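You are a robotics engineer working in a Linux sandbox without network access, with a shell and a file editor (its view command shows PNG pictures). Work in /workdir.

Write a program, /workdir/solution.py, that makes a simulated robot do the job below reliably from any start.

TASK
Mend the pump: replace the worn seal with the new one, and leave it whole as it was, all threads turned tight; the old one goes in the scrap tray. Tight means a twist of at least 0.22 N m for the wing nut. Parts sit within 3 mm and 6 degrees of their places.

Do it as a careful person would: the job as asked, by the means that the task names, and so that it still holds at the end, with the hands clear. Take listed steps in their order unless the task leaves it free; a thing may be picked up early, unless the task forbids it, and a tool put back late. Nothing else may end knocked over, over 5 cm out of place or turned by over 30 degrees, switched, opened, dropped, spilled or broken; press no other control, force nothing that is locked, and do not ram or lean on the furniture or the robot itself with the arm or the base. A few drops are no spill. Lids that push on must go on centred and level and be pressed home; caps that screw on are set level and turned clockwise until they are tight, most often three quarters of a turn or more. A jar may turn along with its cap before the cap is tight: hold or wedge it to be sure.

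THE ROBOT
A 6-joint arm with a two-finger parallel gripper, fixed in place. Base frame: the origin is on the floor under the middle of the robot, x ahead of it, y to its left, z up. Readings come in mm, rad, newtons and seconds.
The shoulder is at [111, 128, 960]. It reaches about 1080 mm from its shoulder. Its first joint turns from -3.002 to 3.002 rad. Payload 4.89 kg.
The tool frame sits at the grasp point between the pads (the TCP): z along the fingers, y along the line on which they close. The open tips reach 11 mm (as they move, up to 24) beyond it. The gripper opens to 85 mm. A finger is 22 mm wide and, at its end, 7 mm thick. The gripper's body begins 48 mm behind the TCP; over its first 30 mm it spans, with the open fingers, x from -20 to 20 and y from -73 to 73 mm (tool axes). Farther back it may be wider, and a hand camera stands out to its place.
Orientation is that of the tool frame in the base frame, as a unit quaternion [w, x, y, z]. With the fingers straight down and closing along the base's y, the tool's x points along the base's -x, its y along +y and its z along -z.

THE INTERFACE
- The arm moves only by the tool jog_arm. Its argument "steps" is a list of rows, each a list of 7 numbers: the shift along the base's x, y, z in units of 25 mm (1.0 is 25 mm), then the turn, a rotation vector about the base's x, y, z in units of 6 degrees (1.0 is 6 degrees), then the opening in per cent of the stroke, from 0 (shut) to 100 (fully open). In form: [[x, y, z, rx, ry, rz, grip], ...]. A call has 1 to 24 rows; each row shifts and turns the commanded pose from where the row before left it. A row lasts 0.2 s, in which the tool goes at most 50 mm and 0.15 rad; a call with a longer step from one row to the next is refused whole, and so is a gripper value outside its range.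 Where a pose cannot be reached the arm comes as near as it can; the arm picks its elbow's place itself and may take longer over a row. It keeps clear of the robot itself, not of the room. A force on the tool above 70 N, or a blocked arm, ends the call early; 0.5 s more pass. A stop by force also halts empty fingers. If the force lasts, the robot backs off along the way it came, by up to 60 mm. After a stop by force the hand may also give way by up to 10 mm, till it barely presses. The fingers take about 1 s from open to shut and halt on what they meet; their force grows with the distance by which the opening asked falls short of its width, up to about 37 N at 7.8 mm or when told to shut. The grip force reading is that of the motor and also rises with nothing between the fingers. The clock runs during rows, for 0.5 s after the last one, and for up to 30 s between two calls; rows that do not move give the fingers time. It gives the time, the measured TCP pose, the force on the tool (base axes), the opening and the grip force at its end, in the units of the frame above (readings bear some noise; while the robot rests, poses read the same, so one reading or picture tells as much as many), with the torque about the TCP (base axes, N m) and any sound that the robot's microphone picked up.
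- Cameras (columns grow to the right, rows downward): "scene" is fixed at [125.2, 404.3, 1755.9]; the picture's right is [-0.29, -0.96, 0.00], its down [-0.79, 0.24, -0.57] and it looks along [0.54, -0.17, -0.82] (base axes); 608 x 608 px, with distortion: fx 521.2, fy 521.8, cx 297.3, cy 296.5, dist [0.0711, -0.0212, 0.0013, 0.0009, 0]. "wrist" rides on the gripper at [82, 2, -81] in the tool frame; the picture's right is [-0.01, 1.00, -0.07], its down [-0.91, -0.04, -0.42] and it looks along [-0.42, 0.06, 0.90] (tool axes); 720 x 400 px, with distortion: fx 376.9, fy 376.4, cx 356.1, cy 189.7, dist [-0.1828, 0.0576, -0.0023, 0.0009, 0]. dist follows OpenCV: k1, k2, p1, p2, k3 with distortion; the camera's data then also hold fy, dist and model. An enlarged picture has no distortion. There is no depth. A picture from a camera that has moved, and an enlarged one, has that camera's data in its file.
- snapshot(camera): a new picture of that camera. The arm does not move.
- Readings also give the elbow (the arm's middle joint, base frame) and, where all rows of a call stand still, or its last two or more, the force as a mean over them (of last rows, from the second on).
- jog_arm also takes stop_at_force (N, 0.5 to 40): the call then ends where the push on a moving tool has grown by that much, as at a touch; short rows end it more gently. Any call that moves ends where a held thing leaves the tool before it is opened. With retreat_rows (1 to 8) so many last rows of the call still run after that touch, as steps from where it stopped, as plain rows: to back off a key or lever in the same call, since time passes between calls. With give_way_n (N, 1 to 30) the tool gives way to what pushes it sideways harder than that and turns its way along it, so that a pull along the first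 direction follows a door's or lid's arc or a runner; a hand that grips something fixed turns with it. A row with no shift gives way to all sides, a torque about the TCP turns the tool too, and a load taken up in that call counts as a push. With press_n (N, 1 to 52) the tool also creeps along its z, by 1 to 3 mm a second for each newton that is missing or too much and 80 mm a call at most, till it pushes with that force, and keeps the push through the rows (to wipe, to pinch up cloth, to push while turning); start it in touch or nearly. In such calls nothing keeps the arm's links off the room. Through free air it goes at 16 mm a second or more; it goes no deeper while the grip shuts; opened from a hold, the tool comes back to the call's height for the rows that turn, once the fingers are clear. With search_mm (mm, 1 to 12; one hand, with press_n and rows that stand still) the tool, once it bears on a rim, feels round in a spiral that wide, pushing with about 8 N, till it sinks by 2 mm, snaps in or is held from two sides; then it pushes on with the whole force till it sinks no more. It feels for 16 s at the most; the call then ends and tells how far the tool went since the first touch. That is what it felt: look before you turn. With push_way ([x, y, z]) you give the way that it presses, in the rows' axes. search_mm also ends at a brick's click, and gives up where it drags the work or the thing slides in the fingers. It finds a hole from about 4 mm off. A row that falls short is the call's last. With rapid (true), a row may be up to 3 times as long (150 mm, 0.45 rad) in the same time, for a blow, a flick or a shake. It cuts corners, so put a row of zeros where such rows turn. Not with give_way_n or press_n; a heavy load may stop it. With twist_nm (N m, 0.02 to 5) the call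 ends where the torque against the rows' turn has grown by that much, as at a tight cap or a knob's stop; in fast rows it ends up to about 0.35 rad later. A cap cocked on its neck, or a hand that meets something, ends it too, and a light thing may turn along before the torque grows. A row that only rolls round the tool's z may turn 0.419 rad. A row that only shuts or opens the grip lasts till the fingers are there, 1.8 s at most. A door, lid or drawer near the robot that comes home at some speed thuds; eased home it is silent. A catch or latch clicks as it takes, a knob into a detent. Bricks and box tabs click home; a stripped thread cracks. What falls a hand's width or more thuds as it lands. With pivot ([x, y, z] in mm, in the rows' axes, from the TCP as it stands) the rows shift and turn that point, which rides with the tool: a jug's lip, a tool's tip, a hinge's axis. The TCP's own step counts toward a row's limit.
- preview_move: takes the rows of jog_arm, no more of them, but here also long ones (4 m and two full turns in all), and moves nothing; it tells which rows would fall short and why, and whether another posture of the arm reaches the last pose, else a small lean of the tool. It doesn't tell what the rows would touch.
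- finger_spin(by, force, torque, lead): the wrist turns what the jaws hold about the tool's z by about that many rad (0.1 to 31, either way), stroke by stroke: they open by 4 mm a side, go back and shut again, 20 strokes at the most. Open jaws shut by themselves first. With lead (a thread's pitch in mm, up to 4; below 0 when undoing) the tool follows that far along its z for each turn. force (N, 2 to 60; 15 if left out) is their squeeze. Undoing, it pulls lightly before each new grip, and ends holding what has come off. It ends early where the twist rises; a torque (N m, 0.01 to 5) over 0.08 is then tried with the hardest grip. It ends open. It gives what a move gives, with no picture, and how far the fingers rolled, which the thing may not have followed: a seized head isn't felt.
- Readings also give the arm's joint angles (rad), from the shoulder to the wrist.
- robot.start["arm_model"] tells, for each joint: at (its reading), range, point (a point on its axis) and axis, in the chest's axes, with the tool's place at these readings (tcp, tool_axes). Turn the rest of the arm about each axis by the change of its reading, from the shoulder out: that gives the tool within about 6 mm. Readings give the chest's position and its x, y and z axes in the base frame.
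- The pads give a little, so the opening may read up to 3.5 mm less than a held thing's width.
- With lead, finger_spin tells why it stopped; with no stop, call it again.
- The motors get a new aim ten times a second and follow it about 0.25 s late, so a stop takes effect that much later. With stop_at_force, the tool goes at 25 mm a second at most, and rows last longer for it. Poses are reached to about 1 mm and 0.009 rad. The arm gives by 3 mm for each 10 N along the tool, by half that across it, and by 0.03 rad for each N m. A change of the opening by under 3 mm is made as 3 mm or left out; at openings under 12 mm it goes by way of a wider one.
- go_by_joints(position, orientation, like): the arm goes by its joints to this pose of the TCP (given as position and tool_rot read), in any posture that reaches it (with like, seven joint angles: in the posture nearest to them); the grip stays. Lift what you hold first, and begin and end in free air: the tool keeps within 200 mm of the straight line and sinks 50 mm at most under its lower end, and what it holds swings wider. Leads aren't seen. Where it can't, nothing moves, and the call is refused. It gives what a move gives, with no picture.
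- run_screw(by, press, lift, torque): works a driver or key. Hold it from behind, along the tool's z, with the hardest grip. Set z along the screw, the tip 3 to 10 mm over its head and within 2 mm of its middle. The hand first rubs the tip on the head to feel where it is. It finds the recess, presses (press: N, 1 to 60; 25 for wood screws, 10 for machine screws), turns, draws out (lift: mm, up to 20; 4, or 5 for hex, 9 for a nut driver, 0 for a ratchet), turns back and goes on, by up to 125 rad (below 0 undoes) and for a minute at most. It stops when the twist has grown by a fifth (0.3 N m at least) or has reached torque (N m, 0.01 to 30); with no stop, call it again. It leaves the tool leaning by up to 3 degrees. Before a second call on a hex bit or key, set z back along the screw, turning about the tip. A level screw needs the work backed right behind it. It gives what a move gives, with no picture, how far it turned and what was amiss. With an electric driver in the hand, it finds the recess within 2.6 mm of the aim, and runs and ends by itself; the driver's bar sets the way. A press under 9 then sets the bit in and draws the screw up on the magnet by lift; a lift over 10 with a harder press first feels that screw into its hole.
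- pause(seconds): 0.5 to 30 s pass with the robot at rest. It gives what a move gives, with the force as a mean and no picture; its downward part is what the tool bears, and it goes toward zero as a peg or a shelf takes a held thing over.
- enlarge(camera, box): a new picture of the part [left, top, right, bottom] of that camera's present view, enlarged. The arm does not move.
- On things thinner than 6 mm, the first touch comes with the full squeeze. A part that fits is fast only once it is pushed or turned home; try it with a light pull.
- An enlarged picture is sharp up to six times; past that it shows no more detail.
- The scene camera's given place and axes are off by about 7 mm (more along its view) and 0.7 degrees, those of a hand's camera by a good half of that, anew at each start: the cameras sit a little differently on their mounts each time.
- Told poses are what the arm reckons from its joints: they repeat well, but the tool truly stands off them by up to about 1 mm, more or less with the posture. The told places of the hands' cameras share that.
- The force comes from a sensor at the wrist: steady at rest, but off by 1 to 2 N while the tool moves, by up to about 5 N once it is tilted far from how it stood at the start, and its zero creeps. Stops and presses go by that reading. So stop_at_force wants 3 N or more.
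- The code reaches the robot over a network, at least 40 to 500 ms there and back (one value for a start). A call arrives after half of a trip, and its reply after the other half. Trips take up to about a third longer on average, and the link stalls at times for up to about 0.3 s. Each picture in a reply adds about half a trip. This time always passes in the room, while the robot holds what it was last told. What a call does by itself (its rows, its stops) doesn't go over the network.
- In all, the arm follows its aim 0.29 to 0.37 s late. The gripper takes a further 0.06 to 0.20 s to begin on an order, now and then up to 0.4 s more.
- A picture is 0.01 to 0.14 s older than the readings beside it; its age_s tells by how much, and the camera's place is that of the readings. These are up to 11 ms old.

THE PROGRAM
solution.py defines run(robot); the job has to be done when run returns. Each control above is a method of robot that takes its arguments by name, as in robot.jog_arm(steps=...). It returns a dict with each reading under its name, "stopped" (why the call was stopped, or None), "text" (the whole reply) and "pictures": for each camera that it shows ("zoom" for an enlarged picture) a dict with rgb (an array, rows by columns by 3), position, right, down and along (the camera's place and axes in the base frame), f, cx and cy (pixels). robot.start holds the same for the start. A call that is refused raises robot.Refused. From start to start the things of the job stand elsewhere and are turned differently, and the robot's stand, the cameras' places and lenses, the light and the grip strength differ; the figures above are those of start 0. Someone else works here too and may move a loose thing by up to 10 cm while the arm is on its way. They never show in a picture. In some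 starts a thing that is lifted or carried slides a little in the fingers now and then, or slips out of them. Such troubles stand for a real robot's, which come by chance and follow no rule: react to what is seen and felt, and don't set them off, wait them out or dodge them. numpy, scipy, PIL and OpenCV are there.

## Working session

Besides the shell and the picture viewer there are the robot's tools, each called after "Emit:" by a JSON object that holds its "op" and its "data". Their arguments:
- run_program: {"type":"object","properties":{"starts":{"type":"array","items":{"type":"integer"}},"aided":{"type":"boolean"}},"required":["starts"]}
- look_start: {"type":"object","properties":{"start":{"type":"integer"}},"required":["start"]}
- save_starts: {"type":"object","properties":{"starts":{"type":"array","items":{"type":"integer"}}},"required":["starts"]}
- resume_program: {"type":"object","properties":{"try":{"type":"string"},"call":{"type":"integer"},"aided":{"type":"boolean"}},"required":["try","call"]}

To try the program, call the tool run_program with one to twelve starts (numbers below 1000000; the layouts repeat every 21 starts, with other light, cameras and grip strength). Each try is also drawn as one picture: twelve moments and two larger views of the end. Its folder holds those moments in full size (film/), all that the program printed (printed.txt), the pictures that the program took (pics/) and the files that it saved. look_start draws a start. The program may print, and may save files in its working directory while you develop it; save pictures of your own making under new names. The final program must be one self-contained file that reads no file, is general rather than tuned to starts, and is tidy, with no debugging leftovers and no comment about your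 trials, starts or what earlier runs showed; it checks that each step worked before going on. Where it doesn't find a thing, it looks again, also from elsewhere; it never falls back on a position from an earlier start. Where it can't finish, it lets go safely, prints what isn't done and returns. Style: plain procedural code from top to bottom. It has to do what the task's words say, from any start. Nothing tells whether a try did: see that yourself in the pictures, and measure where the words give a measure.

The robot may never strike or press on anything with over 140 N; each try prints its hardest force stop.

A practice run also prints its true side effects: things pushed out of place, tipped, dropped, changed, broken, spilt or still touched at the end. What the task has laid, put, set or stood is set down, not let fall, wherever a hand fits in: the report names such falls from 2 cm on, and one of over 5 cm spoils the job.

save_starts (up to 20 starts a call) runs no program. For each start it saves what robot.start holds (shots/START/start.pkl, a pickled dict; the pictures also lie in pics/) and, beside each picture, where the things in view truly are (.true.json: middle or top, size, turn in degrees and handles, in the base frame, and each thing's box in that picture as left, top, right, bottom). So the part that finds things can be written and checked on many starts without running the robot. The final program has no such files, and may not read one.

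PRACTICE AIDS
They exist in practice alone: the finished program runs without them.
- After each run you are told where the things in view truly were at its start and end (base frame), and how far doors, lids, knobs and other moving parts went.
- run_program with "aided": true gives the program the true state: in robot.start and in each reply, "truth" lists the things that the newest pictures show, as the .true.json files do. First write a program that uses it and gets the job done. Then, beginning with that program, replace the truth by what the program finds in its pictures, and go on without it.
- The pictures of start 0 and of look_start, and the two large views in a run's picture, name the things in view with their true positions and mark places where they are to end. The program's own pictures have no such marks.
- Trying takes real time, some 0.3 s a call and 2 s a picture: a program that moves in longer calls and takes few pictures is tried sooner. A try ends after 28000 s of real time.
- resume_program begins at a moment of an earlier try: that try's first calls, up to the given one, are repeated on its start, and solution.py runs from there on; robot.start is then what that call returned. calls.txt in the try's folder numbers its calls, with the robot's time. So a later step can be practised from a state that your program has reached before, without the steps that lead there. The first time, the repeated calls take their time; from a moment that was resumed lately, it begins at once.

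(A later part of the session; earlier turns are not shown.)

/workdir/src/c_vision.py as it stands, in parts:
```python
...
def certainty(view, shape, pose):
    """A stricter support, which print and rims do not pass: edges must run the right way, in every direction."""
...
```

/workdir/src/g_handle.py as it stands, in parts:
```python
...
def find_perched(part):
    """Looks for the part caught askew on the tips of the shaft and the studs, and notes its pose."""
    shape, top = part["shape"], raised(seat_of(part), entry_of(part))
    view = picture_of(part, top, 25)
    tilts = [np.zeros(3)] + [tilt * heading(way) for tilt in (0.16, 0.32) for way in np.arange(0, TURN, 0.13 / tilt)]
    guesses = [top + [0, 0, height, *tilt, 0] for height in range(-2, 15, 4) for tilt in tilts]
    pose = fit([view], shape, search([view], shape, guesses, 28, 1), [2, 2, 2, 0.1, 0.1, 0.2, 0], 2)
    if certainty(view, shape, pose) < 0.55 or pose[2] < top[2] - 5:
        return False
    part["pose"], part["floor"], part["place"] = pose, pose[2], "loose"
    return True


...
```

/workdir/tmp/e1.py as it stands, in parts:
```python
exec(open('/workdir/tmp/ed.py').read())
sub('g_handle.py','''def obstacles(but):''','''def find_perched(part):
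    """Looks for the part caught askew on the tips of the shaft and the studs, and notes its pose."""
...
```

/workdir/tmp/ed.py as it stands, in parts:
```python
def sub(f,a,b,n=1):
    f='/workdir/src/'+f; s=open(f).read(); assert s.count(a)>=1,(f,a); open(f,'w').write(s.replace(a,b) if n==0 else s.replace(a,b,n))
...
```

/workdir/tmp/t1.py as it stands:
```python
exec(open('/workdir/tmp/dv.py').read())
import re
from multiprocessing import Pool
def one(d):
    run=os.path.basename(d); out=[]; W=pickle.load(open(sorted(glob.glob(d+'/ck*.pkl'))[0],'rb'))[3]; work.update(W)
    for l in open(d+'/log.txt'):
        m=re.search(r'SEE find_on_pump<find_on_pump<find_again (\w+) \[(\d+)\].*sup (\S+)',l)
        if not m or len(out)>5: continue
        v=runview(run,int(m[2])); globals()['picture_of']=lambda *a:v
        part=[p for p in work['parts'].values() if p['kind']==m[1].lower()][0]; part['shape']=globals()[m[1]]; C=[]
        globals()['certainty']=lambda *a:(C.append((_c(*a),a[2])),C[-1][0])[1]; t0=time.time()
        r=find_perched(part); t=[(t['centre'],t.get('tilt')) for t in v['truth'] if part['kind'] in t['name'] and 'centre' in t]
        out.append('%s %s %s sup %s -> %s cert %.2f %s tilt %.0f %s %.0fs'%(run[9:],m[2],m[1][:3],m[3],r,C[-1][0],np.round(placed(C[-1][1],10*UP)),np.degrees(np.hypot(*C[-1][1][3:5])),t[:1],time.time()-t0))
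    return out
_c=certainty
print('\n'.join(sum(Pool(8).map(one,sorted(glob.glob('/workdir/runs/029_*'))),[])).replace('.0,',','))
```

```bash
cd /workdir && cat src/a_core.py src/b_shapes.py src/c_vision.py src/d_motion.py
```

```text
"""Replaces the shaft seal of a pool pump. Units are mm, rad, N and N m, in the robot's base frame."""
import itertools

import cv2
import numpy as np
from scipy import ndimage
from scipy.spatial.transform import Rotation

UP = np.array([0.0, 0.0, 1.0])
TURN = 2 * np.pi

# What is known of the arm (readings, commanded pose, camera error) and of the work.
arm = {"bias": np.zeros(6)}
work = {}


# ---------------------------------------------------------------- geometry

def unit(v):
    return np.asarray(v, float) / np.linalg.norm(v, axis=-1, keepdims=True)


def rot(vector):
    return Rotation.from_rotvec(vector).as_matrix()


def rotvec(matrix):
    return Rotation.from_matrix(matrix).as_rotvec()


def heading(angle):
    return np.stack([np.cos(angle), np.sin(angle), np.zeros_like(angle)], -1)


def wrap(angle, period=TURN):
    return (angle + period / 2) % period - period / 2


def apart(a, b):
    return np.hypot(a[..., 0] - b[..., 0], a[..., 1] - b[..., 1])


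def axes_of(pose):
    """A part's pose is [x, y, z of its foot, tilt about x, tilt about y, yaw, scale]."""
    return rot([pose[3], pose[4], 0]) @ rot(UP * pose[5])


def placed(pose, points):
    return pose[:3] + pose[6] * np.asarray(points, float) @ axes_of(pose).T


def tip_depth(width):
    """How far the finger tips reach beyond the TCP at this opening."""
    return np.sqrt(57.15 ** 2 - (width / 2 - 6.3) ** 2) - 33.05


# ---------------------------------------------------------------- shapes

def circle(radius, z, centre=(0, 0, 0), count=None):
    """Edge samples: each row is a point and the edge's direction there."""
    count = count or int(12 * np.sqrt(radius))
    angles = (np.arange(count) + 0.5) * TURN / count
    return np.hstack([centre + radius * heading(angles) + z * UP, heading(angles + TURN / 4)])


def line(corners, spacing=1.5):
    rows = []
    for a, b in zip(np.array(corners[:-1], float), np.array(corners[1:], float)):
        count = max(1, round(np.linalg.norm(b - a) / spacing))
        rows += [[*(a + (b - a) * (i + 0.5) / count), *unit(b - a)] for i in range(count)]
    return np.array(rows)


def rectangle(length, width, z, spacing):
    return line([(i * length / 2, j * width / 2, z) for i, j in ((1, 1), (-1, 1), (-1, -1), (1, -1), (1, 1))], spacing)


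def tube(inner, outer, low, high, centre=(0, 0, 0)):
    """An upright solid that hides the edges behind it."""
    return centre[0], centre[1], inner, outer, low, high


# The parts at scale 1, each about its own foot. The pump's x points at the stud opposite the spout.
STUDS = 60.3 * heading(np.arange(3) * TURN / 3)
SEAT = {"seal": 124.3, "spring": 138.6, "impeller": 152.9, "casing": 121.0, "nut": 176.0}
SHAFT_TOP, STUD_TOP, INLET_TOP = 172.0, 185.0, 204.0
WING = [(5.3, 11), (9.2, 19.3), (11, 20.7), (14.5, 20.7), (16.6, 19), (17.3, 16), (16, 7), (7.5, 2.5)]
SPOUT = [(np.cos(a), np.sin(a)) for a in np.linspace(0, np.pi, 9)]
SHAFT = [(4, 4.1), (-4, 4.1), (-5.5, 2), (-5.9, 0), (-5.5, -2), (-4, -4.1), (4, -4.1), (5.5, -2), (5.9, 0),
         (5.5, 2), (4, 4.1)]

# A shape looks the same again after a turn by its "repeat"; rings have none.
# "sides" are the ways (tilt, height of the foot, rolls) in which it can lie when it has fallen over.
NUT = {"edges": np.vstack([circle(7.35, 11), circle(3.35, 11), circle(7.35, 0)]
                          + [line([(i * x, y, z) for x, z in WING], 2) for i in (1, -1) for y in (1.8, -1.8)]),
       "solids": [tube(3.35, 7.35, 0, 10.8)]
       + [tube(0, 1.9, x / 2, min(2 * x, 20), (i * x, 0)) for i in (1, -1) for x in range(7, 17, 2)],
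       "repeat": np.pi,
       "sides": [(0.73, 5.2, (1.57,)), (1.57, 7.35, (-0.3, 0, 0.3)), (2.09, 11.9, (0,)), (3.14, 20.7, (0,))]}
CASING = {"edges": np.vstack([circle(51.45, 52.3), circle(49.4, 54.9), circle(20.85, 82.05), circle(14.3, 83)]
                             + [circle(radius, 55, stud) for stud in STUDS for radius in (9.9, 3.9)]
                             + [line([(x, 15.5 * c, 27 + 15.5 * s) for c, s in SPOUT], 3) for x in (-68, -78)]),
          "solids": [tube(0, 51.45, 0, 52), tube(14.3, 20.85, 50, 82)] + [tube(3.9, 9.9, 0, 54.8, stud) for stud in STUDS],
          "repeat": TURN / 3, "sides": []}
IMPELLER = {"edges": np.vstack([circle(40.8, 2.8), circle(12.45, 20.2), rectangle(12.7, 8.9, 20.9, 0.7)]),
            "solids": [tube(0, 12.45, 0, 20)], "repeat": np.pi, "sides": []}
SPRING = {"edges": np.vstack([circle(13.55, 14.3), circle(6.6, 14.3), circle(13.55, 0)]),
          "solids": [tube(6.6, 13.55, 0, 14.1)], "repeat": 0, "sides": [(1.57, 13.55, (0,))]}
SEAL = {"edges": np.vstack([circle(14.4, 14.3), circle(7.3, 14.3), circle(14.4, 0)]),
        "solids": [tube(7.3, 14.4, 0, 14.1)], "repeat": 0, "sides": [(1.57, 14.4, (0,))]}
BARE_STUD = {"edges": np.vstack([circle(9.9, 0), circle(3.9, 0), circle(2.1, 9)]), "solids": [tube(0, 3.2, 0, 8.5)]}
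WHOLE_PUMP = {"edges": np.vstack([circle(70.6, 120), circle(51.45, 173.3), circle(49.4, 175.9),
                                  circle(20.85, 203.05), circle(14.3, INLET_TOP)]),
              "solids": [tube(0, 51.45, 121, 173), tube(14.3, 20.85, 170, 203), tube(0, 17, 132, 165, (-65, 0))]
              + [tube(0, 9, 121, 190, stud) for stud in STUDS]}
PIN_TOPS = {"edges": np.vstack([line([(x, y, SHAFT_TOP) for x, y in SHAFT], 1.2)]
                               + [circle(2.1, STUD_TOP, stud) for stud in STUDS]), "solids": []}
OPEN_PUMP = {"edges": np.vstack([circle(70.6, 120), circle(40.7, 124.2), circle(45.35, 123.1), PIN_TOPS["edges"]]),
             "solids": [tube(0, 14, 121, 150)] + [tube(0, 3, 121, 184, stud) for stud in STUDS]}


# ---------------------------------------------------------------- vision

def make_view(picture, position, axes, width):
    """A picture without distortion, its edge strengths and the hand's state when it was taken."""
    rgb, f, centre = np.asarray(picture["rgb"], np.uint8), picture["f"], np.array([picture["cx"], picture["cy"]])
    valid = np.ones(rgb.shape[:2], np.uint8)
    if picture.get("dist") is not None:
        lens = np.array([[f, 0, centre[0]], [0, picture.get("fy", f), centre[1]], [0, 0, 1]])
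        centre = centre + [60, 30]
        ideal = np.array([[f, 0, centre[0]], [0, f, centre[1]], [0, 0, 1]])
        maps = cv2.initUndistortRectifyMap(lens, np.array(picture["dist"], float), None, ideal,
                                           (rgb.shape[1] + 120, rgb.shape[0] + 60), cv2.CV_32FC1)
        rgb = cv2.remap(rgb, *maps, cv2.INTER_LINEAR, borderMode=cv2.BORDER_REPLICATE)
        valid = cv2.remap(valid, *maps, cv2.INTER_NEAREST)
    tone = np.log(rgb.astype(np.float32) + 25)
    return {"rgb": rgb, "valid": valid, "tone": tone, "slopes": slopes(tone, 1.1), "f": f, "centre": centre,
            "eye": np.array(picture["position"], float),
            "axes": np.array([picture["right"], picture["down"], picture["along"]], float),
            "hand": (position, axes, width)}


def slopes(tone, blur):
    smooth = cv2.GaussianBlur(tone, (0, 0), blur)
    return cv2.Scharr(smooth, -1, 1, 0, scale=1 / 32), cv2.Scharr(smooth, -1, 0, 1, scale=1 / 32)


def camera(view, bias=None):
    bias = arm["bias"] if bias is None else bias
    return view["eye"] + bias[:3] @ view["axes"], rot(bias[3:]) @ view["axes"]


def project(view, points, bias=None):
    eye, axes = camera(view, bias)
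    local = (points - eye) @ axes.T
    return view["centre"] + view["f"] * local[..., :2] / np.maximum(local[..., 2:], 1)


def pixels_per_mm(view, point):
    return view["f"] / max((point - view["eye"]) @ view["axes"][2], 30)


def sample(image, pixels):
    pixels = np.clip(pixels, -1e4, 1e4).astype(np.float32)
    return cv2.remap(image, pixels[..., 0], pixels[..., 1], cv2.INTER_LINEAR)


def in_sight(view, points):
    """Which points are inside the picture and not behind the fingers."""
    position, axes, width = view["hand"]
    eye, local = (camera(view)[0] - position) @ axes, (points - position) @ axes
    pixels = np.clip(np.round(project(view, points)), -1, view["valid"].shape[::-1]).astype(int) + 1
    seen = np.pad(view["valid"], 1)[pixels[..., 1], pixels[..., 0]] > 0
    for x in (-12, -6, 0, 6, 12):
        share = (eye[0] - x) / np.maximum(eye[0] - local[..., 0], 1e-3)
        crossing = eye + (local - eye) * share[..., None]
        outward, back = np.abs(crossing[..., 1]) - width / 2, tip_depth(width) + 1 - crossing[..., 2]
        seen &= ~((share < 1.03) & (back > 0) & (outward > -0.7) & (outward < 10 + 0.8 * back))
    return seen


def visible_edges(view, shape, pose):
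    """The shape's edge samples that neither the hand nor the shape itself hides."""
    points = shape["edges"][:, :3]
    eye = (camera(view)[0] - pose[:3]) @ axes_of(pose) / pose[6]
    steps = points[:, None] + unit(eye - points)[:, None] * np.geomspace(1.5, 150, 40)[:, None]
    seen = in_sight(view, placed(pose, points))
    for x, y, inner, outer, low, high in shape["solids"]:
        radius = np.hypot(steps[..., 0] - x, steps[..., 1] - y)
        inside = (radius >= inner + 0.2 * (inner > 0)) & (radius < outer - 0.2)
        seen &= ~(inside & (steps[..., 2] > low) & (steps[..., 2] < high)).any(1)
    return shape["edges"][seen]


def edge_pixels(view, edges, pose, bias=None):
    """Where edge samples lie in the picture, and the edges' normals there."""
    pixels = project(view, placed(pose, edges[:, :3]), bias)
    along = project(view, placed(pose, edges[:, :3] + 0.1 * edges[:, 3:]), bias) - pixels
    return pixels, unit(along[:, ::-1] * [1, -1] + 1e-9)


def nearest_edges(view, pixels, normals, reach):
    """Offset along each normal to the best edge within reach, and that edge's strength."""
    offsets = np.arange(-np.ceil(reach) - 0.5, np.ceil(reach) + 0.6, 0.5)
    spots = pixels[:, None] + normals[:, None] * offsets[:, None]
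    across = sum(sample(slope, spots) * normals[:, None, i, None] for i, slope in enumerate(view["slopes"]))
    strength = np.sqrt((across ** 2).mean(2))
    before, middle, after = strength[:, :-2], strength[:, 1:-1], strength[:, 2:]
    merit = (middle > before) * (middle >= after) * middle / (middle + 0.04)
    best = np.arange(len(pixels)), (merit * np.exp(-(offsets[1:-1] / reach) ** 2)).argmax(1)
    bend = np.minimum(before[best] + after[best] - 2 * middle[best], -1e-9)
    fine = np.clip(0.25 * (before[best] - after[best]) / bend, -0.25, 0.25)
    return offsets[1:-1][best[1]] + fine, middle[best] * (merit[best] > 0)


def fit(views, shape, pose, doubt, slack, bias_doubt=np.zeros(6)):
    """Pulls the shape onto the pictures' edges from up to slack mm off.

    doubt is how uncertain each number of the pose is (0 keeps it). With bias_doubt the error of the
    camera's mounting is solved for as well, and kept.
    """
    start, doubt = np.concatenate([pose, arm["bias"]]), np.concatenate([doubt, bias_doubt])
    state, free = start.copy(), np.flatnonzero(doubt)
    for step, share in enumerate((1, 1, 0.7, 0.5, 0.35, 0.25, 0.15, 0.1, 0, 0)):
        if step % 4 == 0:
            shown = [(view, visible_edges(view, shape, state[:7])) for view in views]
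        normal, pull = np.eye(len(free)), (start - state)[free] / doubt[free]
        for view, edges in shown:
            if not len(edges):
                continue
            scale = pixels_per_mm(view, placed(state[:7], edges[:, :3].mean(0)))
            reach = max(slack * share * scale, 0.3 * scale, 2)
            pixels, normals = edge_pixels(view, edges, state[:7], state[7:])
            offset, strength = nearest_edges(view, pixels, normals, reach)
            weight = strength ** 2 / (strength ** 2 + 0.02 ** 2) / (1 + (4 * offset / reach) ** 2) / (reach / 2)
            columns = []
            for i in free:
                nudged = state + 1e-3 * doubt * (np.arange(13) == i)
                moved = project(view, placed(nudged[:7], edges[:, :3]), nudged[7:]) - pixels
                columns.append(1e3 * (moved * normals).sum(1))
            weighted = np.array(columns) * weight
            normal += weighted @ np.transpose(columns)
            pull += weighted @ offset
        state[free] += np.linalg.solve(normal, pull) * doubt[free]
    arm["bias"] = state[7:]
    return state[:7]


def edge_hits(view, shape, pose, tolerance):
    """For the shape's visible edge samples: whether the picture has an edge that near, its pixel, and the normal."""
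    edges = visible_edges(view, shape, pose)
    if not len(edges):
        return np.zeros(1, bool), np.zeros((1, 2)), np.ones((1, 2))
    reach = max(tolerance * pixels_per_mm(view, placed(pose, edges[:, :3].mean(0))), 1)
    pixels, normals = edge_pixels(view, edges, pose)
    offset, strength = nearest_edges(view, pixels, normals, 2 * reach)
    return (np.abs(offset) < reach) & (strength > 0.015), pixels + offset[:, None] * normals, normals


def support(views, shape, pose, tolerance=0.5):
    """The share of the shape's visible edges that the pictures really show."""
    hits = np.concatenate([edge_hits(view, shape, pose, tolerance)[0] for view in views])
    return hits.sum() / max(len(hits), 0.3 * len(shape["edges"]))


def certainty(view, shape, pose):
    """A stricter support, which print and rims do not pass: edges must run the right way, in every direction."""
    hits, pixels, normals = edge_hits(view, shape, pose, 0.5)
    slope = np.stack([sample(image, pixels[None])[0] for image in view["slopes"]], -1)
    hits &= ((slope @ normals[..., None]) ** 2).sum((1, 2)) > 0.8 * (slope ** 2).sum((1, 2))
    weights = (heading(np.arange(4) * np.pi / 4)[:, :2] @ normals.T) ** 4
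    shares = weights @ hits / np.maximum(weights.sum(1), 0.2 * len(hits))
    return shares.min() * min(1, len(hits) / (0.3 * len(shape["edges"])))


def edge_maps(view, shrink):
    """How much of an edge there is at each pixel of the shrunken picture, for eight directions."""
    small = cv2.resize(view["tone"], None, fx=shrink, fy=shrink, interpolation=cv2.INTER_AREA)
    along_x, along_y = slopes(small, 0.8)
    maps = np.array([np.sqrt(((np.cos(a) * along_x + np.sin(a) * along_y) ** 2).mean(2))
                     for a in np.arange(8, dtype=np.float32) * np.pi / 8])
    maps = np.maximum(maps - np.roll(maps, 4, 0), 0)
    return np.pad(maps / (maps + 0.04), ((0, 0), (1, 1), (1, 1)))


def search(views, shape, guesses, reach, step, taken=()):
    """Slides each guessed pose level by up to reach mm, but not to places that are taken; gives the best match."""
    span = np.arange(-int(reach / step), int(reach / step) + 1) * step
    shifts = np.stack(np.meshgrid(span, span, [0.0], indexing="ij"), -1).reshape(-1, 3)
    scores = np.zeros((len(guesses), len(shifts)))
    for view in views:
        shrink = min(1.0, 1.2 / step / pixels_per_mm(view, placed(guesses[0], shape["edges"][:, :3].mean(0))))
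        maps = edge_maps(view, shrink)
        for score, guess in zip(scores, guesses):
            edges = visible_edges(view, shape, guess)
            edges = edges[::1 + len(edges) // 120]
            normals = edge_pixels(view, edges, guess)[1]
            ways = np.round(np.arctan2(normals[:, 1], normals[:, 0]) * 8 / np.pi).astype(int) % 8
            for point, way in zip(placed(guess, edges[:, :3]), ways):
                column, row = ((project(view, point + shifts) + 0.5) * shrink + 1).astype(int).T
                score += maps[way, row.clip(0, maps.shape[1] - 1), column.clip(0, maps.shape[2] - 1)] / len(edges)
    for place in taken:
        scores[:, apart(np.mean(guesses, 0)[:3] + shifts, place) < 9] = -1
    which, where = np.unravel_index(scores.argmax(), scores.shape)
    return guesses[which] + np.append(shifts[where], np.zeros(4))


# ---------------------------------------------------------------- the arm

SHOULDER = np.array([60.0, 0.0, 960.0])
REACH, ROLL_LIMIT, FULL_OPENING = 814.0, 3.02, 85.0
# The arm gives by this many mm for each newton along the tool.
GIVE = 0.3
# Balls (x, y, z, radius) round the hand and its camera, in the tool's axes.
HAND_BALLS = np.array([(0, side * y, z, r) for side in (1, -1) for y, z, r in ((26, 8, 13), (40, -25, 20), (48, -62, 24))]
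                      + [(0, 0, z, 44) for z in (-100, -145, -190, -235, -270)] + [(80, 0, -92, 34)], float)


def arm_plane(position, along):
    """For a tool pose: how far the arm is stretched, its plane's normal, and the tool's x at roll 0."""
    wrist = position - 242 * along - SHOULDER
    swing = np.arctan2(wrist[1], wrist[0]) - np.arcsin(134 / max(np.hypot(*wrist[:2]), 135))
    normal = heading(swing + TURN / 4)
    inward = unit(np.cross(normal, along))
    return np.linalg.norm(wrist + 100 * inward - 134 * normal), normal, inward


def roll_of(position, axes):
    inward = arm_plane(position, axes[:, 2])[2]
    return np.arctan2(np.cross(inward, axes[:, 0]) @ axes[:, 2], inward @ axes[:, 0])


def rolled(position, along, roll):
    x = rot(along * roll) @ arm_plane(position, along)[2]
    return np.column_stack([x, np.cross(along, x), along])


def pointing_down(yaw):
    return np.column_stack([heading(yaw), heading(yaw - TURN / 4), -UP])


def within_reach(position, axes):
    """These axes, leant outward just enough for the arm to reach the position."""
    for _ in range(400):
        stretch, normal, _ = arm_plane(position, axes[:, 2])
        if stretch <= REACH:
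            break
        axes = rot(-0.003 * normal) @ axes
    return axes


def at_roll(position, roll):
    return rolled(position, within_reach(position, pointing_down(0.0))[:, 2], roll)


def arm_balls(position, axes):
    _, normal, inward = arm_plane(position, axes[:, 2])
    wrist = position - 242 * axes[:, 2]
    joint = wrist + 100 * inward - 127 * normal
    links = [wrist + a * inward + b * normal for a, b in ((50, 0), (100, 0), (125, 0), (100, -45), (100, -90))]
    links += [joint - 20 * normal] + [joint + d * unit(SHOULDER - joint) for d in range(0, 300, 45)]
    return (np.vstack([position + HAND_BALLS[:, :3] @ axes.T, links]),
            np.append(HAND_BALLS[:, 3], np.full(len(links), 44)))


def note(reply):
    w, x, y, z = reply["tool_rot"]
    arm.update(position=np.array(reply["position"], float), axes=Rotation.from_quat([x, y, z, w]).as_matrix(),
               force=np.array(reply.get("mean force", reply["contact_force"]), float),
               torque=np.array(reply["wrist_torque"], float), width=reply["width"],
               roll=reply["joint angles"][6], stopped=reply.get("stopped"))


def wake(robot):
    note(robot.start)
    lens = robot.start["pictures"]["wrist"]
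    arm.update(robot=robot, aim=arm["position"], aim_axes=arm["axes"], opening=FULL_OPENING, bias=np.zeros(6),
               knocks=0, lens=lens, mount=(np.array(lens["position"]) - arm["position"]) @ arm["axes"],
               mount_axes=np.array([lens["right"], lens["down"], lens["along"]]) @ arm["axes"])


def row(shift=(0, 0, 0), turn=(0, 0, 0), opening=None):
    if opening is not None:
        arm["opening"] = opening
    return [*map(float, np.divide(shift, 25)), *map(float, np.degrees(turn) / 6),
            float(100 * arm["opening"] / FULL_OPENING)]


def held_part():
    return next((part for part in work.get("parts", {}).values() if part["place"] == "hand"), None)


def jog(rows, **options):
    """Runs the rows, keeping track of the commanded pose and of the grip. False if something stopped them."""
    for first in range(0, len(rows), 24):
        note(arm["robot"].jog_arm(steps=rows[first:first + 24], **options))
        for step in rows[first:first + 24]:
            arm["aim"] = arm["aim"] + 25 * np.array(step[:3])
            arm["aim_axes"] = rot(6 * np.radians(step[3:6])) @ arm["aim_axes"]
        # The joints stick a little, so the next move makes up for only a part of a small error.
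        error = arm["position"] - arm["aim"]
        arm["aim"] = arm["position"] - np.clip(0.75 * error, -1, 1)
        arm["aim_axes"] = rot(-np.clip(0.75 * rotvec(arm["axes"] @ arm["aim_axes"].T), -0.008, 0.008)) @ arm["axes"]
        if arm["stopped"]:
            arm["aim"][2] = arm["position"][2]
        elif "press_n" in options:
            arm["aim"][2] = arm["position"][2] - GIVE * options["press_n"]
        elif abs(error[2]) > 1.5:
            sprung = 1 + 1.6 * GIVE * abs(arm["force"][2])
            arm["aim"][2] = arm["position"][2] - np.clip(error[2], -sprung, sprung)
        part = held_part()
        if part and arm["width"] < 1.5:
            part["place"], part["pose"] = "lost", held_pose(part)
            raise RuntimeError(f"the {part['name']} slipped out of the fingers")
        if arm["stopped"]:
            return False
    return True


def rows_between(start, start_axes, end, end_axes, pace=40):
    """Rows along a straight line, pace mm each at most, that keep the wrist's roll inside its range."""
    rolls = roll_of(start, start_axes), roll_of(end, end_axes)
    count = max(int(np.ceil(np.linalg.norm(end - start) / pace)), int(abs(rolls[1] - rolls[0]) / 0.2), 1)
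    while True:
        frames = [rolled(start + (end - start) * t, unit(start_axes[:, 2] * (1 - t) + end_axes[:, 2] * t),
                         rolls[0] * (1 - t) + rolls[1] * t) for t in np.linspace(0, 1, count + 1)]
        turns = [rotvec(b @ a.T) for a, b in zip(frames, frames[1:])]
        if np.linalg.norm(turns, axis=1).max() < 0.148:
            return [row((end - start) / count, turn) for turn in turns]
        count += 1


def roll_rows(angle, along, pace=0.41, shift=(0, 0, 0)):
    count = max(int(np.ceil(abs(angle) / pace)), 1)
    return [row(np.divide(shift, count), along * angle / count)] * count


def reaches(position, axes, pace, **options):
    """Moves along a straight line. False if the tool met something on the way."""
    for _ in range(3):
        if jog(rows_between(arm["aim"], arm["aim_axes"], position, within_reach(position, axes), pace), **options):
            return True
        if "left the tool" not in arm["stopped"]:
            break
    return False


def move(position, axes=None, pace=40):
    if not reaches(position, arm["aim_axes"] if axes is None else axes, pace):
        arm["knocks"] += 1
        raise RuntimeError(f"the arm was stopped ({arm['stopped']})")


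def touches(position, axes, pace, force):
    """Feels its way toward the pose. True if it met that much force on the way."""
    met = not reaches(position, axes, pace, stop_at_force=force)
    if met and "blocked" in arm["stopped"]:
        arm["knocks"] += 1
        raise RuntimeError(f"the arm was stopped ({arm['stopped']})")
    return met


def rise(height, pace=40):
    move(arm["aim"] + height * UP, pace=pace)


def settle(position, axes, tolerance=0.35):
    """Moves there and corrects until the measured place is right."""
    for _ in range(3):
        move(position, axes)
        if apart(arm["position"], position) < tolerance and abs(arm["position"][2] - position[2]) < 2 * tolerance:
            break


def set_opening(opening):
    jog([row(opening=opening)])


def travel(position, axes, hanging=25):
    """Goes up, across above everything on the table, and down. What the hand holds hangs that far below the TCP."""
    height = max(work["top"] + hanging + 22, position[2])
    if apart(arm["aim"], position) > 15 or np.linalg.norm(rotvec(axes @ arm["aim_axes"].T)) > 0.35:
        if arm["aim"][2] < height - 8:
            move(np.append(arm["aim"][:2], min(height, work["top"] + hanging + 22)))
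        if height > position[2]:
            move(np.append(position[:2], height), axes)
    move(position, axes)


def snapshot():
    picture = arm["robot"].snapshot(camera="wrist")["pictures"]["wrist"]
    return make_view(picture, arm["position"], arm["axes"], arm["width"])


def close_up(point, radius):
    """An enlarged picture of the ball of that radius round the point."""
    lens = arm["lens"]
    local = arm["mount_axes"] @ ((point - arm["position"]) @ arm["axes"] - arm["mount"])
    flat = local[:2] / local[2]
    size = np.array(np.shape(lens["rgb"])[1::-1])
    middle = np.array([lens["cx"], lens["cy"]]) + lens["f"] * flat * (1 + lens.get("dist", [0])[0] * min(flat @ flat, 1))
    half = np.clip(radius * lens["f"] / local[2], size[1] / 10, size[1] / 2 - 1)
    middle = np.clip(middle, half, size - half)
    reply = arm["robot"].enlarge(camera="wrist", box=[int(v) for v in (*(middle - half), *(middle + half))])
    return make_view(reply["pictures"]["zoom"], arm["position"], arm["axes"], arm["width"])
```

```bash
cd /workdir && cat src/e_survey.py src/f_find.py; cat tmp/x_drop2.py
```

```text
# ---------------------------------------------------------------- the table

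CELL = 4.0
GRID = np.stack(np.meshgrid(np.arange(100, 1300, CELL), np.arange(-900, 1100, CELL), [0.0], indexing="ij"), -1)[:, :, 0]
BENCH_HEIGHTS = np.arange(700.0, 781.0, 10.0)


def redness(rgb):
    return (rgb[..., 0] - rgb[..., 1] - np.abs(rgb[..., 1] - rgb[..., 2])) / (rgb[..., 0] + 10)


def is_blue(rgb):
    return (rgb[..., 2] > 1.7 * rgb[..., 0] + 8) & (rgb[..., 2] > 1.25 * rgb[..., 1] + 4)


def is_teal(rgb):
    return (np.minimum(rgb[..., 1], 1.25 * rgb[..., 2]) > 1.4 * rgb[..., 0] + 3) & ~is_blue(rgb)


def cells_of(places):
    return tuple(np.clip(np.round((places - GRID[0, 0])[..., :2] / CELL).astype(int), 0, np.array(GRID.shape[:2]) - 1).T)


def from_above(view, z):
    """The view laid onto the level grid at height z, and where it is valid."""
    return sample(view["rgb"], project(view, GRID + z * UP)).astype(np.float32), in_sight(view, GRID + z * UP)


def ring_mean(image, inner, outer):
    span = np.arange(-int(outer / CELL), int(outer / CELL) + 1) * CELL
    radius = np.hypot(span, span[:, None])
    kernel = ((radius >= inner) & (radius <= outer)).astype(np.float32)
    return cv2.filter2D(image.astype(np.float32), -1, kernel / kernel.sum())


def peaks(score, count, spacing, least):
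    score, found = score.copy(), []
    while len(found) < count and score.max() > least:
        found.append(GRID[np.unravel_index(score.argmax(), score.shape)].copy())
        score[apart(GRID, found[-1]) < spacing] = least
    return found


def sweep(radius, shift):
    """Yields wide views from high up, along an arc in front of the robot."""
    arm["opening"] = FULL_OPENING
    move(np.append(arm["aim"][:2], max(arm["aim"][2], SHOULDER[2] + 90)))
    for azimuth in np.arange(-0.65, 1.2, 0.36) + shift:
        position = SHOULDER + radius * heading(azimuth) + 220 * UP
        move(position, rot(0.1 * heading(azimuth - TURN / 4)) @ pointing_down(azimuth + np.pi))
        yield snapshot()


def spot_pump(views):
    """Rough poses of what looks like the pump, a dark disc over a teal flange, the likeliest first."""
    level = BENCH_HEIGHTS.mean()
    likeness = np.zeros(GRID.shape[:2])
    for view in views:
        rgb, seen = from_above(view, level + 170)
        dark = seen & (rgb.max(2) < 0.6 * np.percentile(view["rgb"].max(2), 85)) & (rgb.max(2) < 1.5 * rgb.min(2) + 8)
        rgb, seen = from_above(view, level + 115)
        likeness += ring_mean(dark, 0, 45) ** 2 * np.minimum(ring_mean(seen & is_teal(rgb), 48, 75), 0.25)
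    found = []
    for place in peaks(likeness, 3, 80, 0.03):
        near = sorted(views, key=lambda view: apart(view["eye"], place))[:3]
        guesses = [np.array([*place[:2], z, 0, 0, 0, scale]) for z in BENCH_HEIGHTS for scale in (0.86, 0.92, 0.98, 1.05)]
        pose = fit(near, WHOLE_PUMP, search(near, WHOLE_PUMP, guesses, 30, 3), [5, 5, 10, 0, 0, 0, 0.04], 5)
        found.append((support(near, WHOLE_PUMP, pose, 1.5), pose))
    return [pose for _, pose in sorted(found, key=lambda item: -item[0])]


def spot_tray(views):
    """The middle of the red tray's floor, or None. Glare may pale it, so several shades are tried."""
    best, place = 0.6, None
    for view, shade in itertools.product(views, (0.12, 0.2, 0.3, 0.4)):
        rgb, seen = from_above(view, work["table"] + 20)
        red = (seen & (redness(rgb) > shade) & (apart(GRID, work["pump"]) < 650)).astype(np.uint8)
        for outline in cv2.findContours(cv2.morphologyEx(red, cv2.MORPH_OPEN, np.ones((3, 3))), cv2.RETR_EXTERNAL,
                                        cv2.CHAIN_APPROX_SIMPLE)[0]:
            middle, sides, _ = cv2.minAreaRect(outline)
            match = (cv2.contourArea(outline) / max(sides[0] * sides[1], 1)
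                     - np.abs(np.sort(sides) * CELL / [95, 125] - 1).sum())
            if match > best:
                best, place = match, GRID[0, 0] + [CELL * middle[1], CELL * middle[0], work["table"] + 4]
    return place


def spot_blue(views):
    """Places of blue patches of the seal's size, the likeliest first."""
    likeness = np.zeros(GRID.shape[:2])
    for view in views:
        rgb, seen = from_above(view, work["table"] + 10)
        blue = seen & is_blue(rgb)
        likeness += np.maximum(ring_mean(blue, 0, 14) - 2 * ring_mean(blue, 22, 32), 0)
    return peaks(likeness * (apart(GRID, work["pump"]) < 550), 3, 40, 0.25)


def bare_table(views):
    """The cells that have the table top's colour in every view that shows them."""
    bare, count = np.ones(GRID.shape[:2], bool), np.zeros(GRID.shape[:2])
    laid = [from_above(view, work["table"]) for view in views]
    tints = [np.diff(np.log(cv2.medianBlur(rgb, 3) + 10), axis=2) for rgb, _ in laid]
    near = apart(GRID, work["pump"]) < 220
    samples = np.vstack([tint[seen & near] for tint, (_, seen) in zip(tints, laid)])
    wood = np.median(samples[samples.sum(1) < np.median(samples.sum(1))], axis=0)
    for tint, (_, seen) in zip(tints, laid):
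        bare &= ~seen | (np.linalg.norm(tint - wood, axis=2) < 0.07 + 0.2 * np.linalg.norm(wood))
        count += seen
    labels, _ = ndimage.label(ndimage.binary_opening(ndimage.binary_closing(bare & (count > 1)), iterations=3))
    return labels == 1 + np.bincount(labels.ravel(), minlength=2)[1:].argmax()



def table_top(bare):
    """The cells of the whole table top, including those that things cover or hide."""
    hull = cv2.convexHull(cv2.findNonZero(bare.astype(np.uint8)))
    return cv2.fillConvexPoly(np.zeros(bare.shape, np.uint8), hull, 1) > 0

# ---------------------------------------------------------------- finding the work

NUTS = ("first wing nut", "second wing nut", "third wing nut")


def new_part(name, kind, shape, width, tips, radius, height, pin=(0, 0, 0)):
    """width is where the fingers grip it, tips how far above its foot they end, pin its shaft or stud."""
    scale = work["pump"][6]
    part = {"name": name, "kind": kind, "shape": shape, "width": width * scale, "tips": tips * scale,
            "radius": radius * scale, "height": height * scale, "pin": np.array(pin, float), "place": "pump", "felt": []}
    part["pose"] = seat_of(part)
    work["parts"][name] = part
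    return part


def seat_of(part):
    """The pose of a part that is home on the pump."""
    return np.append(placed(work["pump"], part["pin"] + SEAT[part["kind"]] * UP), work["pump"][3:])


def entry_of(part):
    """How far above its seat a part's foot meets the top of its shaft or stud."""
    return ((STUD_TOP if part["kind"] in ("casing", "nut") else SHAFT_TOP) - SEAT[part["kind"]]) * work["pump"][6]


def turned(pose, angle):
    return pose + angle * (np.arange(7) == 5)


def raised(pose, height):
    return pose + height * (np.arange(7) == 2)


def circle_pump(pose):
    """Looks at the pump from all round. Gives the views and the pose that each suggests, or None if it is not there."""
    views, poses = [], []
    for roll, offset in ((0, (60, 0, -105)), (-2.6, (10, 0, -60)), (-1.3, (5, 20, -55)), (0, (0, -20, -50)),
                         (1.3, (15, 10, -60)), (2.6, (5, -10, -50))):
        position = placed(pose, INLET_TOP * UP) + rolled(pose[:3], -UP, 0) @ offset
        move(position, at_roll(position, roll))
        views.append(close_up(placed(pose, 160 * UP), 90))
        seen = search(views[-1:], WHOLE_PUMP, [pose], 24, 1.2)
        if support(views[-1:], WHOLE_PUMP, fit(views[-1:], WHOLE_PUMP, seen, [9, 9, 15, 0, 0, 0, 0], 3), 0.5) < 0.42:
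            return None
        poses.append(seen)
    return views, poses


def calibrate(views, poses):
    """Solves for the pump's pose and for how the camera really sits on the hand."""
    equations, values = [np.diag([0.01, 0.01, 0.02, 0.2, 0.2, 0.2])], [np.zeros(6)]
    for view, pose in zip(views, poses):
        ray = unit(placed(pose, 190 * UP) - view["eye"])
        across = np.eye(3) - np.outer(ray, ray)
        equations.append(np.hstack([across, -across @ view["axes"].T]))
        values.append(across @ (pose - poses[0])[:3])
    solution = np.linalg.lstsq(np.vstack(equations), np.concatenate(values), rcond=None)[0]
    bias, trials = arm["bias"] + np.append(solution[3:], np.zeros(3)), []
    for change in (-0.03, 0, 0.03):
        arm["bias"] = bias
        pose = poses[0] + [*(solution[:3] - 190 * change * UP), 0, 0, 0, change]
        pose = fit(views, WHOLE_PUMP, pose, [1, 1, 3, 0, 0, 0, 0.01], 2, [1, 1, 1, 0.001, 0.001, 0.001])
        pose = fit(views, WHOLE_PUMP, pose, [5, 5, 5, 0, 0, 0, 0.05], 0.8, [4, 4, 4, 0.008, 0.008, 0.008])
        trials.append((support(views, WHOLE_PUMP, pose, 0.25), pose, arm["bias"]))
    match, pose, arm["bias"] = max(trials, key=lambda trial: trial[0])
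    return pose if match > 0.6 else None


def stud_marks(nut_heights):
    """What shows of the three studs above the casing: a nut's hub at its height, or (for None) the bare stud."""
    edges = [BARE_STUD["edges"] if height is None else np.vstack([circle(r, 11 + height) for r in (7.35, 3.35)])
             for height in nut_heights]
    return {"edges": np.vstack([rows + [*(stud + SEAT["nut"] * UP), 0, 0, 0] for rows, stud in zip(edges, STUDS)]),
            "solids": WHOLE_PUMP["solids"][:2]}


def best_yaw(views, marks, pose):
    """The pump's pose, turned by up to a sixth of a turn so that these marks match."""
    pose = search(views, marks, [turned(pose, a) for a in np.arange(-TURN / 6, TURN / 6, 0.015)], 0, 1.0)
    pose[5] = fit(views, marks, pose, [0.3, 0.3, 1, 0, 0, 0.05, 0], 1.2)[5]
    return pose


def spout_right(views, pose, height):
    """Of the pose's three turns that match the studs, the one with the grey spout where it is seen."""
    spout = np.array([[(x, y, height + 34) for x in (-58, -64, -70, -76) for y in (-8, 0, 8)]])
    choices = [turned(pose, i * TURN / 3) for i in range(3)]
    points = np.vstack([placed(choice, spout) for choice in choices])
    colour = np.hstack([np.ptp(sample(view["tone"], project(view, points)), axis=2) for view in views])
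    seen = np.hstack([in_sight(view, points) for view in views])
    return choices[np.where(seen, colour, (colour * seen).max() / 2).mean(1).argmin()]


def touch_inlet(pose):
    """The height of the casing's inlet, felt with the shut finger tips."""
    axes = at_roll(placed(pose, (INLET_TOP + 40) * UP), 1.5)
    position = placed(pose, INLET_TOP * UP) + 19 * pose[6] * axes[:, 1] - tip_depth(0) * axes[:, 2]
    arm["opening"] = 0
    move(position + 25 * UP, axes)
    set_opening(0)
    if not touches(position - 15 * UP, axes, 2, 4):
        raise RuntimeError("the pump was not felt where it was seen")
    rise(2)
    touches(arm["aim"] - 4 * UP, axes, 0.5, 3)
    height = arm["position"][2] + tip_depth(0) * arm["axes"][2, 2]
    rise(40)
    return height


def measure_pump(rough):
    """Measures the pump closely and notes its parts. False if it is not at the rough pose."""
    arm["bias"] = np.zeros(6)
    circled = circle_pump(rough)
    pose = calibrate(*circled) if circled else None
    if pose is None:
        arm["bias"] = np.zeros(6)
        return False
    views = circled[0]
    pose = spout_right(views, best_yaw(views, stud_marks([1, 1, 1]), pose), SEAT["casing"])
    error = touch_inlet(pose) - placed(pose, INLET_TOP * UP)[2]
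    arm["bias"][:3] -= error * arm["mount_axes"][:, 2]
    pose = fit(views, WHOLE_PUMP, raised(pose, error), [5, 5, 0, 0, 0, 0, 0], 1, [4, 4, 4, 0.008, 0.008, 0.008])
    work.update(pump=pose, table=pose[2], top=placed(pose, INLET_TOP * UP)[2], parts={})
    for name, stud in zip(NUTS, STUDS):
        nut = new_part(name, "nut", NUT, 14.7, 2.2, 18, 21, stud)
        guesses = [turned(raised(nut["pose"], z), a) for a in np.arange(18) * np.pi / 18 for z in (0.5, 2.5)]
        nut["pose"] = fit(views, NUT, search(views, NUT, guesses, 0, 1), [0.3, 0.3, 2, 0, 0, 0.2, 0], 1.5)
    new_part("casing", "casing", CASING, 41.7, 62, 82, 83)
    new_part("impeller", "impeller", IMPELLER, 24.9, 11, 43, 21)
    new_part("spring", "spring", SPRING, 27.1, 2.5, 14, 14.3)
    new_part("worn seal", "seal", SEAL, 28.8, 2.5, 15, 14.3)
    new_part("new seal", "seal", SEAL, 28.8, 2.5, 15, 14.3)
    return True


def find_work():
    """Finds the pump, the scrap tray, the new seal and the bare table, looking from new places until all are found."""
    views = []
    for radius, shift in ((600, 0), (680, 0.18), (520, -0.18), (640, -0.3)):
        views = list(sweep(radius, shift))
        if "pump" not in work and not any(measure_pump(rough) for rough in spot_pump(views)[:1]):
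            continue
        bare = bare_table(views)
        work.update(bare=bare, bench=table_top(bare), tray=spot_tray(views))
        blue = spot_blue(views)
        if blue and work["tray"] is not None:
            seal = work["parts"]["new seal"]
            seal["pose"][:3], seal["place"] = blue[0] + (work["table"] + 2) * UP, "loose"
            return
    raise RuntimeError("the pump, the scrap tray or the new seal was not found")


def look_round(place):
    """Yields wide views of a place, from above it and then from its sides."""
    for offset, roll in (((0, 0, 0), 0), ((0, -50, 0), -1.5), ((0, 50, 0), 1.5), ((90, 0, 0), 0), ((-50, 0, 0), 3)):
        position = np.append(place[:2], work["top"] + 70) + rolled(place[:3], -UP, 0) @ offset
        position -= unit((position - SHOULDER) * [1, 1, 0]) * max(apart(position, SHOULDER) - 860, 0)
        travel(position, at_roll(position, roll))
        yield snapshot()


def find_tray():
    """Finds the scrap tray afresh, until it is seen where it was expected."""
    for _ in range(3):
        expected = work["tray"]
        places = (spot_tray([view]) for view in look_round(expected))
        work["tray"] = next((place for place in places if place is not None), expected)
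        if work["tray"] is not expected and apart(work["tray"], expected) < 15:
            return
    raise RuntimeError("the scrap tray was not found")


def note_pump(pose):
    """Takes this as the pump's pose; the parts on it go along."""
    on_pump = [(part, part["pose"] - seat_of(part)) for part in work["parts"].values() if part["place"] == "pump"]
    work["pump"] = pose
    for part, offset in on_pump:
        part["pose"] = seat_of(part) + offset


def match_pump(view, reach, step):
    """The best match for the pump within reach mm: its support, its pose and whether the casing is on."""
    casing, trials = work["parts"]["casing"], []
    lift = casing["pose"][2] - seat_of(casing)[2] if casing["place"] == "pump" else 0
    for shape in {"pump": [WHOLE_PUMP], "lost": [WHOLE_PUMP, OPEN_PUMP]}.get(casing["place"], [OPEN_PUMP]):
        pose = search([view], shape, [raised(work["pump"], lift)], reach, step)
        pose = fit([view], shape, pose, [2, 2, 0, 0, 0, 0, 0], 1.5 * step)
        trials.append((support([view], shape, pose), raised(pose, -lift), shape is WHOLE_PUMP))
    return max(trials, key=lambda trial: trial[0])


def track_pump(reach):
    """Corrects the pump's pose from a new picture. False if the pump is not within reach mm of it."""
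    views = [close_up(placed(work["pump"], 155 * UP), 85)]
    match, pose, closed = match_pump(views[0], reach, 0.8)
    if match < 0.38:
        return False
    if not held_part():
        nuts = [work["parts"][name] for name in NUTS]
        heights = [nut["pose"][2] - seat_of(nut)[2] if nut["place"] == "pump" else None for nut in nuts]
        marks = stud_marks(heights) if closed else PIN_TOPS
        seen = best_yaw(views, marks, pose)
        if support(views, marks, seen) > max(support(views, marks, pose) - 0.05, 0.4):
            pose = seen
    note_pump(pose)
    return True


def check_pump():
    work["pump lost"] = not track_pump(5)
    if work["pump lost"]:
        raise RuntimeError("the pump is not where it was")


def shaft_axes():
    """Hand axes over the pump that keep the fingers between the studs and the wrist near mid-roll."""
    top = placed(work["pump"], INLET_TOP * UP)
    return min((pointing_down(work["pump"][5] + a) for a in (0, np.pi)), key=lambda axes: abs(roll_of(top, axes)))


def go_over_pump():
    arm["opening"] = 70
    travel(placed(work["pump"], INLET_TOP * UP) + 85 * UP, shaft_axes())


def look_at_pump():
    go_over_pump()
    check_pump()


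def find_pump_again():
    for view in look_round(work["pump"]):
        before = work["pump"]
        note_pump(match_pump(view, 130, 2)[1])
        if track_pump(8):
            look_at_pump()
            return
        note_pump(before)
    raise RuntimeError("the pump was not found again")

def drop(name,mode):
    part=work['parts'][name]
    if part['place']!='hand': take(part)
    spot=free_spot(part); way=unit((spot-work['pump'])[:3]*[1,1,0]); H=work['top']+22
    if mode=='up': rise(H-held_pose(part)[2])
    if mode=='high': carry(part,raised(spot,H-spot[2]))
    if isinstance(mode,int): spot[:3]=work['pump'][:3]+mode*way; spot[2]=H; spot[5]=held_pose(part)[5]; carry(part,spot)
    part['pose']=held_pose(part); part['place']='lost'; set_opening(70); jog([row()]*8); rise(30)
    log('!!! dropped',name,mode,arm['position'])
def regain(name):
    take(work['parts'][name])
del STEPS[5:]
for n,ms in (('casing',('here','up','high')),('impeller',('here','up',25)),('spring',('up',25)),('worn seal',('up',25,45,'high'))):
    for m in ms: STEPS+=[(f'd',drop,n,m),(f'r {n} {m}',regain,n)]
    STEPS+=[('c',clear_hand)]
_p2=_print; SAID=set()
def _print(*a,**k):
    if k: _p2(*a,**k)
    elif a not in SAID: SAID.add(a); _p2(a[0][:120])
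```

```bash
cd /workdir && python3 - <<'E'
exec(open('/workdir/tmp/ed.py').read())
sub('g_handle.py','if certainty(view, shape, pose) < 0.55 or pose[2] < top[2] - 5:','if certainty(view, shape, pose) < 0.55 or pose[2] < top[2] - 4 - 25 * np.hypot(*pose[3:5]):')
E
sed -i "s/('casing',('here','up','high')),('impeller',('here','up',25))/('casing',('here',)),('impeller',('here','up'))/" tmp/x_drop2.py
sh build.sh; python3 tmp/t1.py | grep IMP; sh build.sh tmp/x_drop2.py; cat tmp/ed.py; cat tmp/D
```

```text
10 284 IMP sup 0.98 -> False cert 0.32 [663. 564. 923.] tilt 9 [([665, 573, 904.0], 0)] 7s
10 300 IMP sup 0.70 -> False cert 0.31 [661. 567. 914.] tilt 9 [([665, 573, 900.0], 4)] 7s
12 255 IMP sup 0.52 -> True cert 0.64 [710. 358. 894.] tilt 19 [([712, 358, 892.0], 19)] 7s
12 271 IMP sup 0.53 -> True cert 0.67 [710. 357. 894.] tilt 22 [([711, 357, 892.0], 23)] 7s
12 276 IMP sup 0.47 -> True cert 0.62 [710. 357. 895.] tilt 21 [([711, 357, 892.0], 23)] 4s
17 272 IMP sup 0.92 -> False cert 0.39 [866. 185. 925.] tilt 9 [([866, 194, 917.0], 0)] 7s
17 288 IMP sup 0.82 -> False cert 0.78 [866. 193. 920.] tilt 1 [([866, 194, 921.0], 1)] 7s
17 306 IMP sup 0.96 -> False cert 0.27 [866. 187. 925.] tilt 9 [([865, 194, 909.0], 0)] 4s
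18 260 IMP sup 0.94 -> False cert 0.54 [ 819. -195.  899.] tilt 2 [([822, -195, 894.0], 0)] 7s
18 276 IMP sup 1.00 -> False cert 0.32 [ 818. -193.  901.] tilt 8 [([823, -194, 889.0], 0)] 7s
2 251 IMP sup 0.97 -> False cert 0.37 [863. 300. 908.] tilt 7 [([864, 301, 902.0], 0)] 7s
2 269 IMP sup 0.91 -> False cert 0.25 [860. 294. 913.] tilt 8 [([863, 301, 897.0], 1)] 7s
4 273 IMP sup 0.97 -> False cert 0.61 [799. 425. 899.] tilt 1 [([802, 426, 893.0], 0)] 7s
4 291 IMP sup 0.48 -> True cert 0.89 [803. 427. 899.] tilt 19 [([803, 427, 897.0], 19)] 7s
4 296 IMP sup 0.39 -> True cert 0.88 [803. 427. 899.] tilt 19 [([803, 427, 897.0], 19)] 4s
4 369 IMP sup 0.43 -> True cert 0.76 [803. 427. 900.] tilt 19 [([803, 427, 897.0], 19)] 2s
9 269 IMP sup 0.40 -> True cert 0.91 [710. 403. 912.] tilt 18 [([709, 403, 913.0], 18)] 7s
9 344 IMP sup 0.39 -> True cert 0.89 [710. 403. 912.] tilt 18 [([709, 403, 913.0], 18)] 7s
9 419 IMP sup 0.41 -> True cert 0.92 [710. 403. 912.] tilt 18 [([709, 403, 913.0], 18)] 4s
9 494 IMP sup 0.38 -> True cert 0.91 [710. 403. 912.] tilt 18 [([709, 403, 913.0], 18)] 3s
def sub(f,a,b,n=1):
    f='/workdir/src/'+f; s=open(f).read(); assert s.count(a)>=1,(f,a); open(f,'w').write(s.replace(a,b) if n==0 else s.replace(a,b,n))
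def fn(f,name,new):
    import re
    f='/workdir/src/'+f; s=open(f).read(); a=s.index('\ndef '+name+'(')+1
    m=re.search(r'\n\n\n',s[a:]); b=a+m.start() if m else len(s.rstrip('\n'))
    s=s[:a]+new.strip('\n')+s[b:] if new.strip() else s[:a]+s[b:].lstrip('\n')
    open(f,'w').write(s)
#!/bin/bash
grep -E '!!! |set_opening<rearr' /workdir/runs/${1/_/_start}/log.txt | sed -E 's/ +/ /g; s/set_opening<rearr[a-z<]* /GRIP/; s/F \[.*\] w/w/; s/ ?wing nut//g; s/!!! //; s/While trying to [^:]*://; s/\.0,/,/g; s/(\.[0-9])[0-9]/\1/g' | cut -c1-110 | awk -v a=$2 -v b=$3 '$1>=a && $1<=b {$2="";print}'
```

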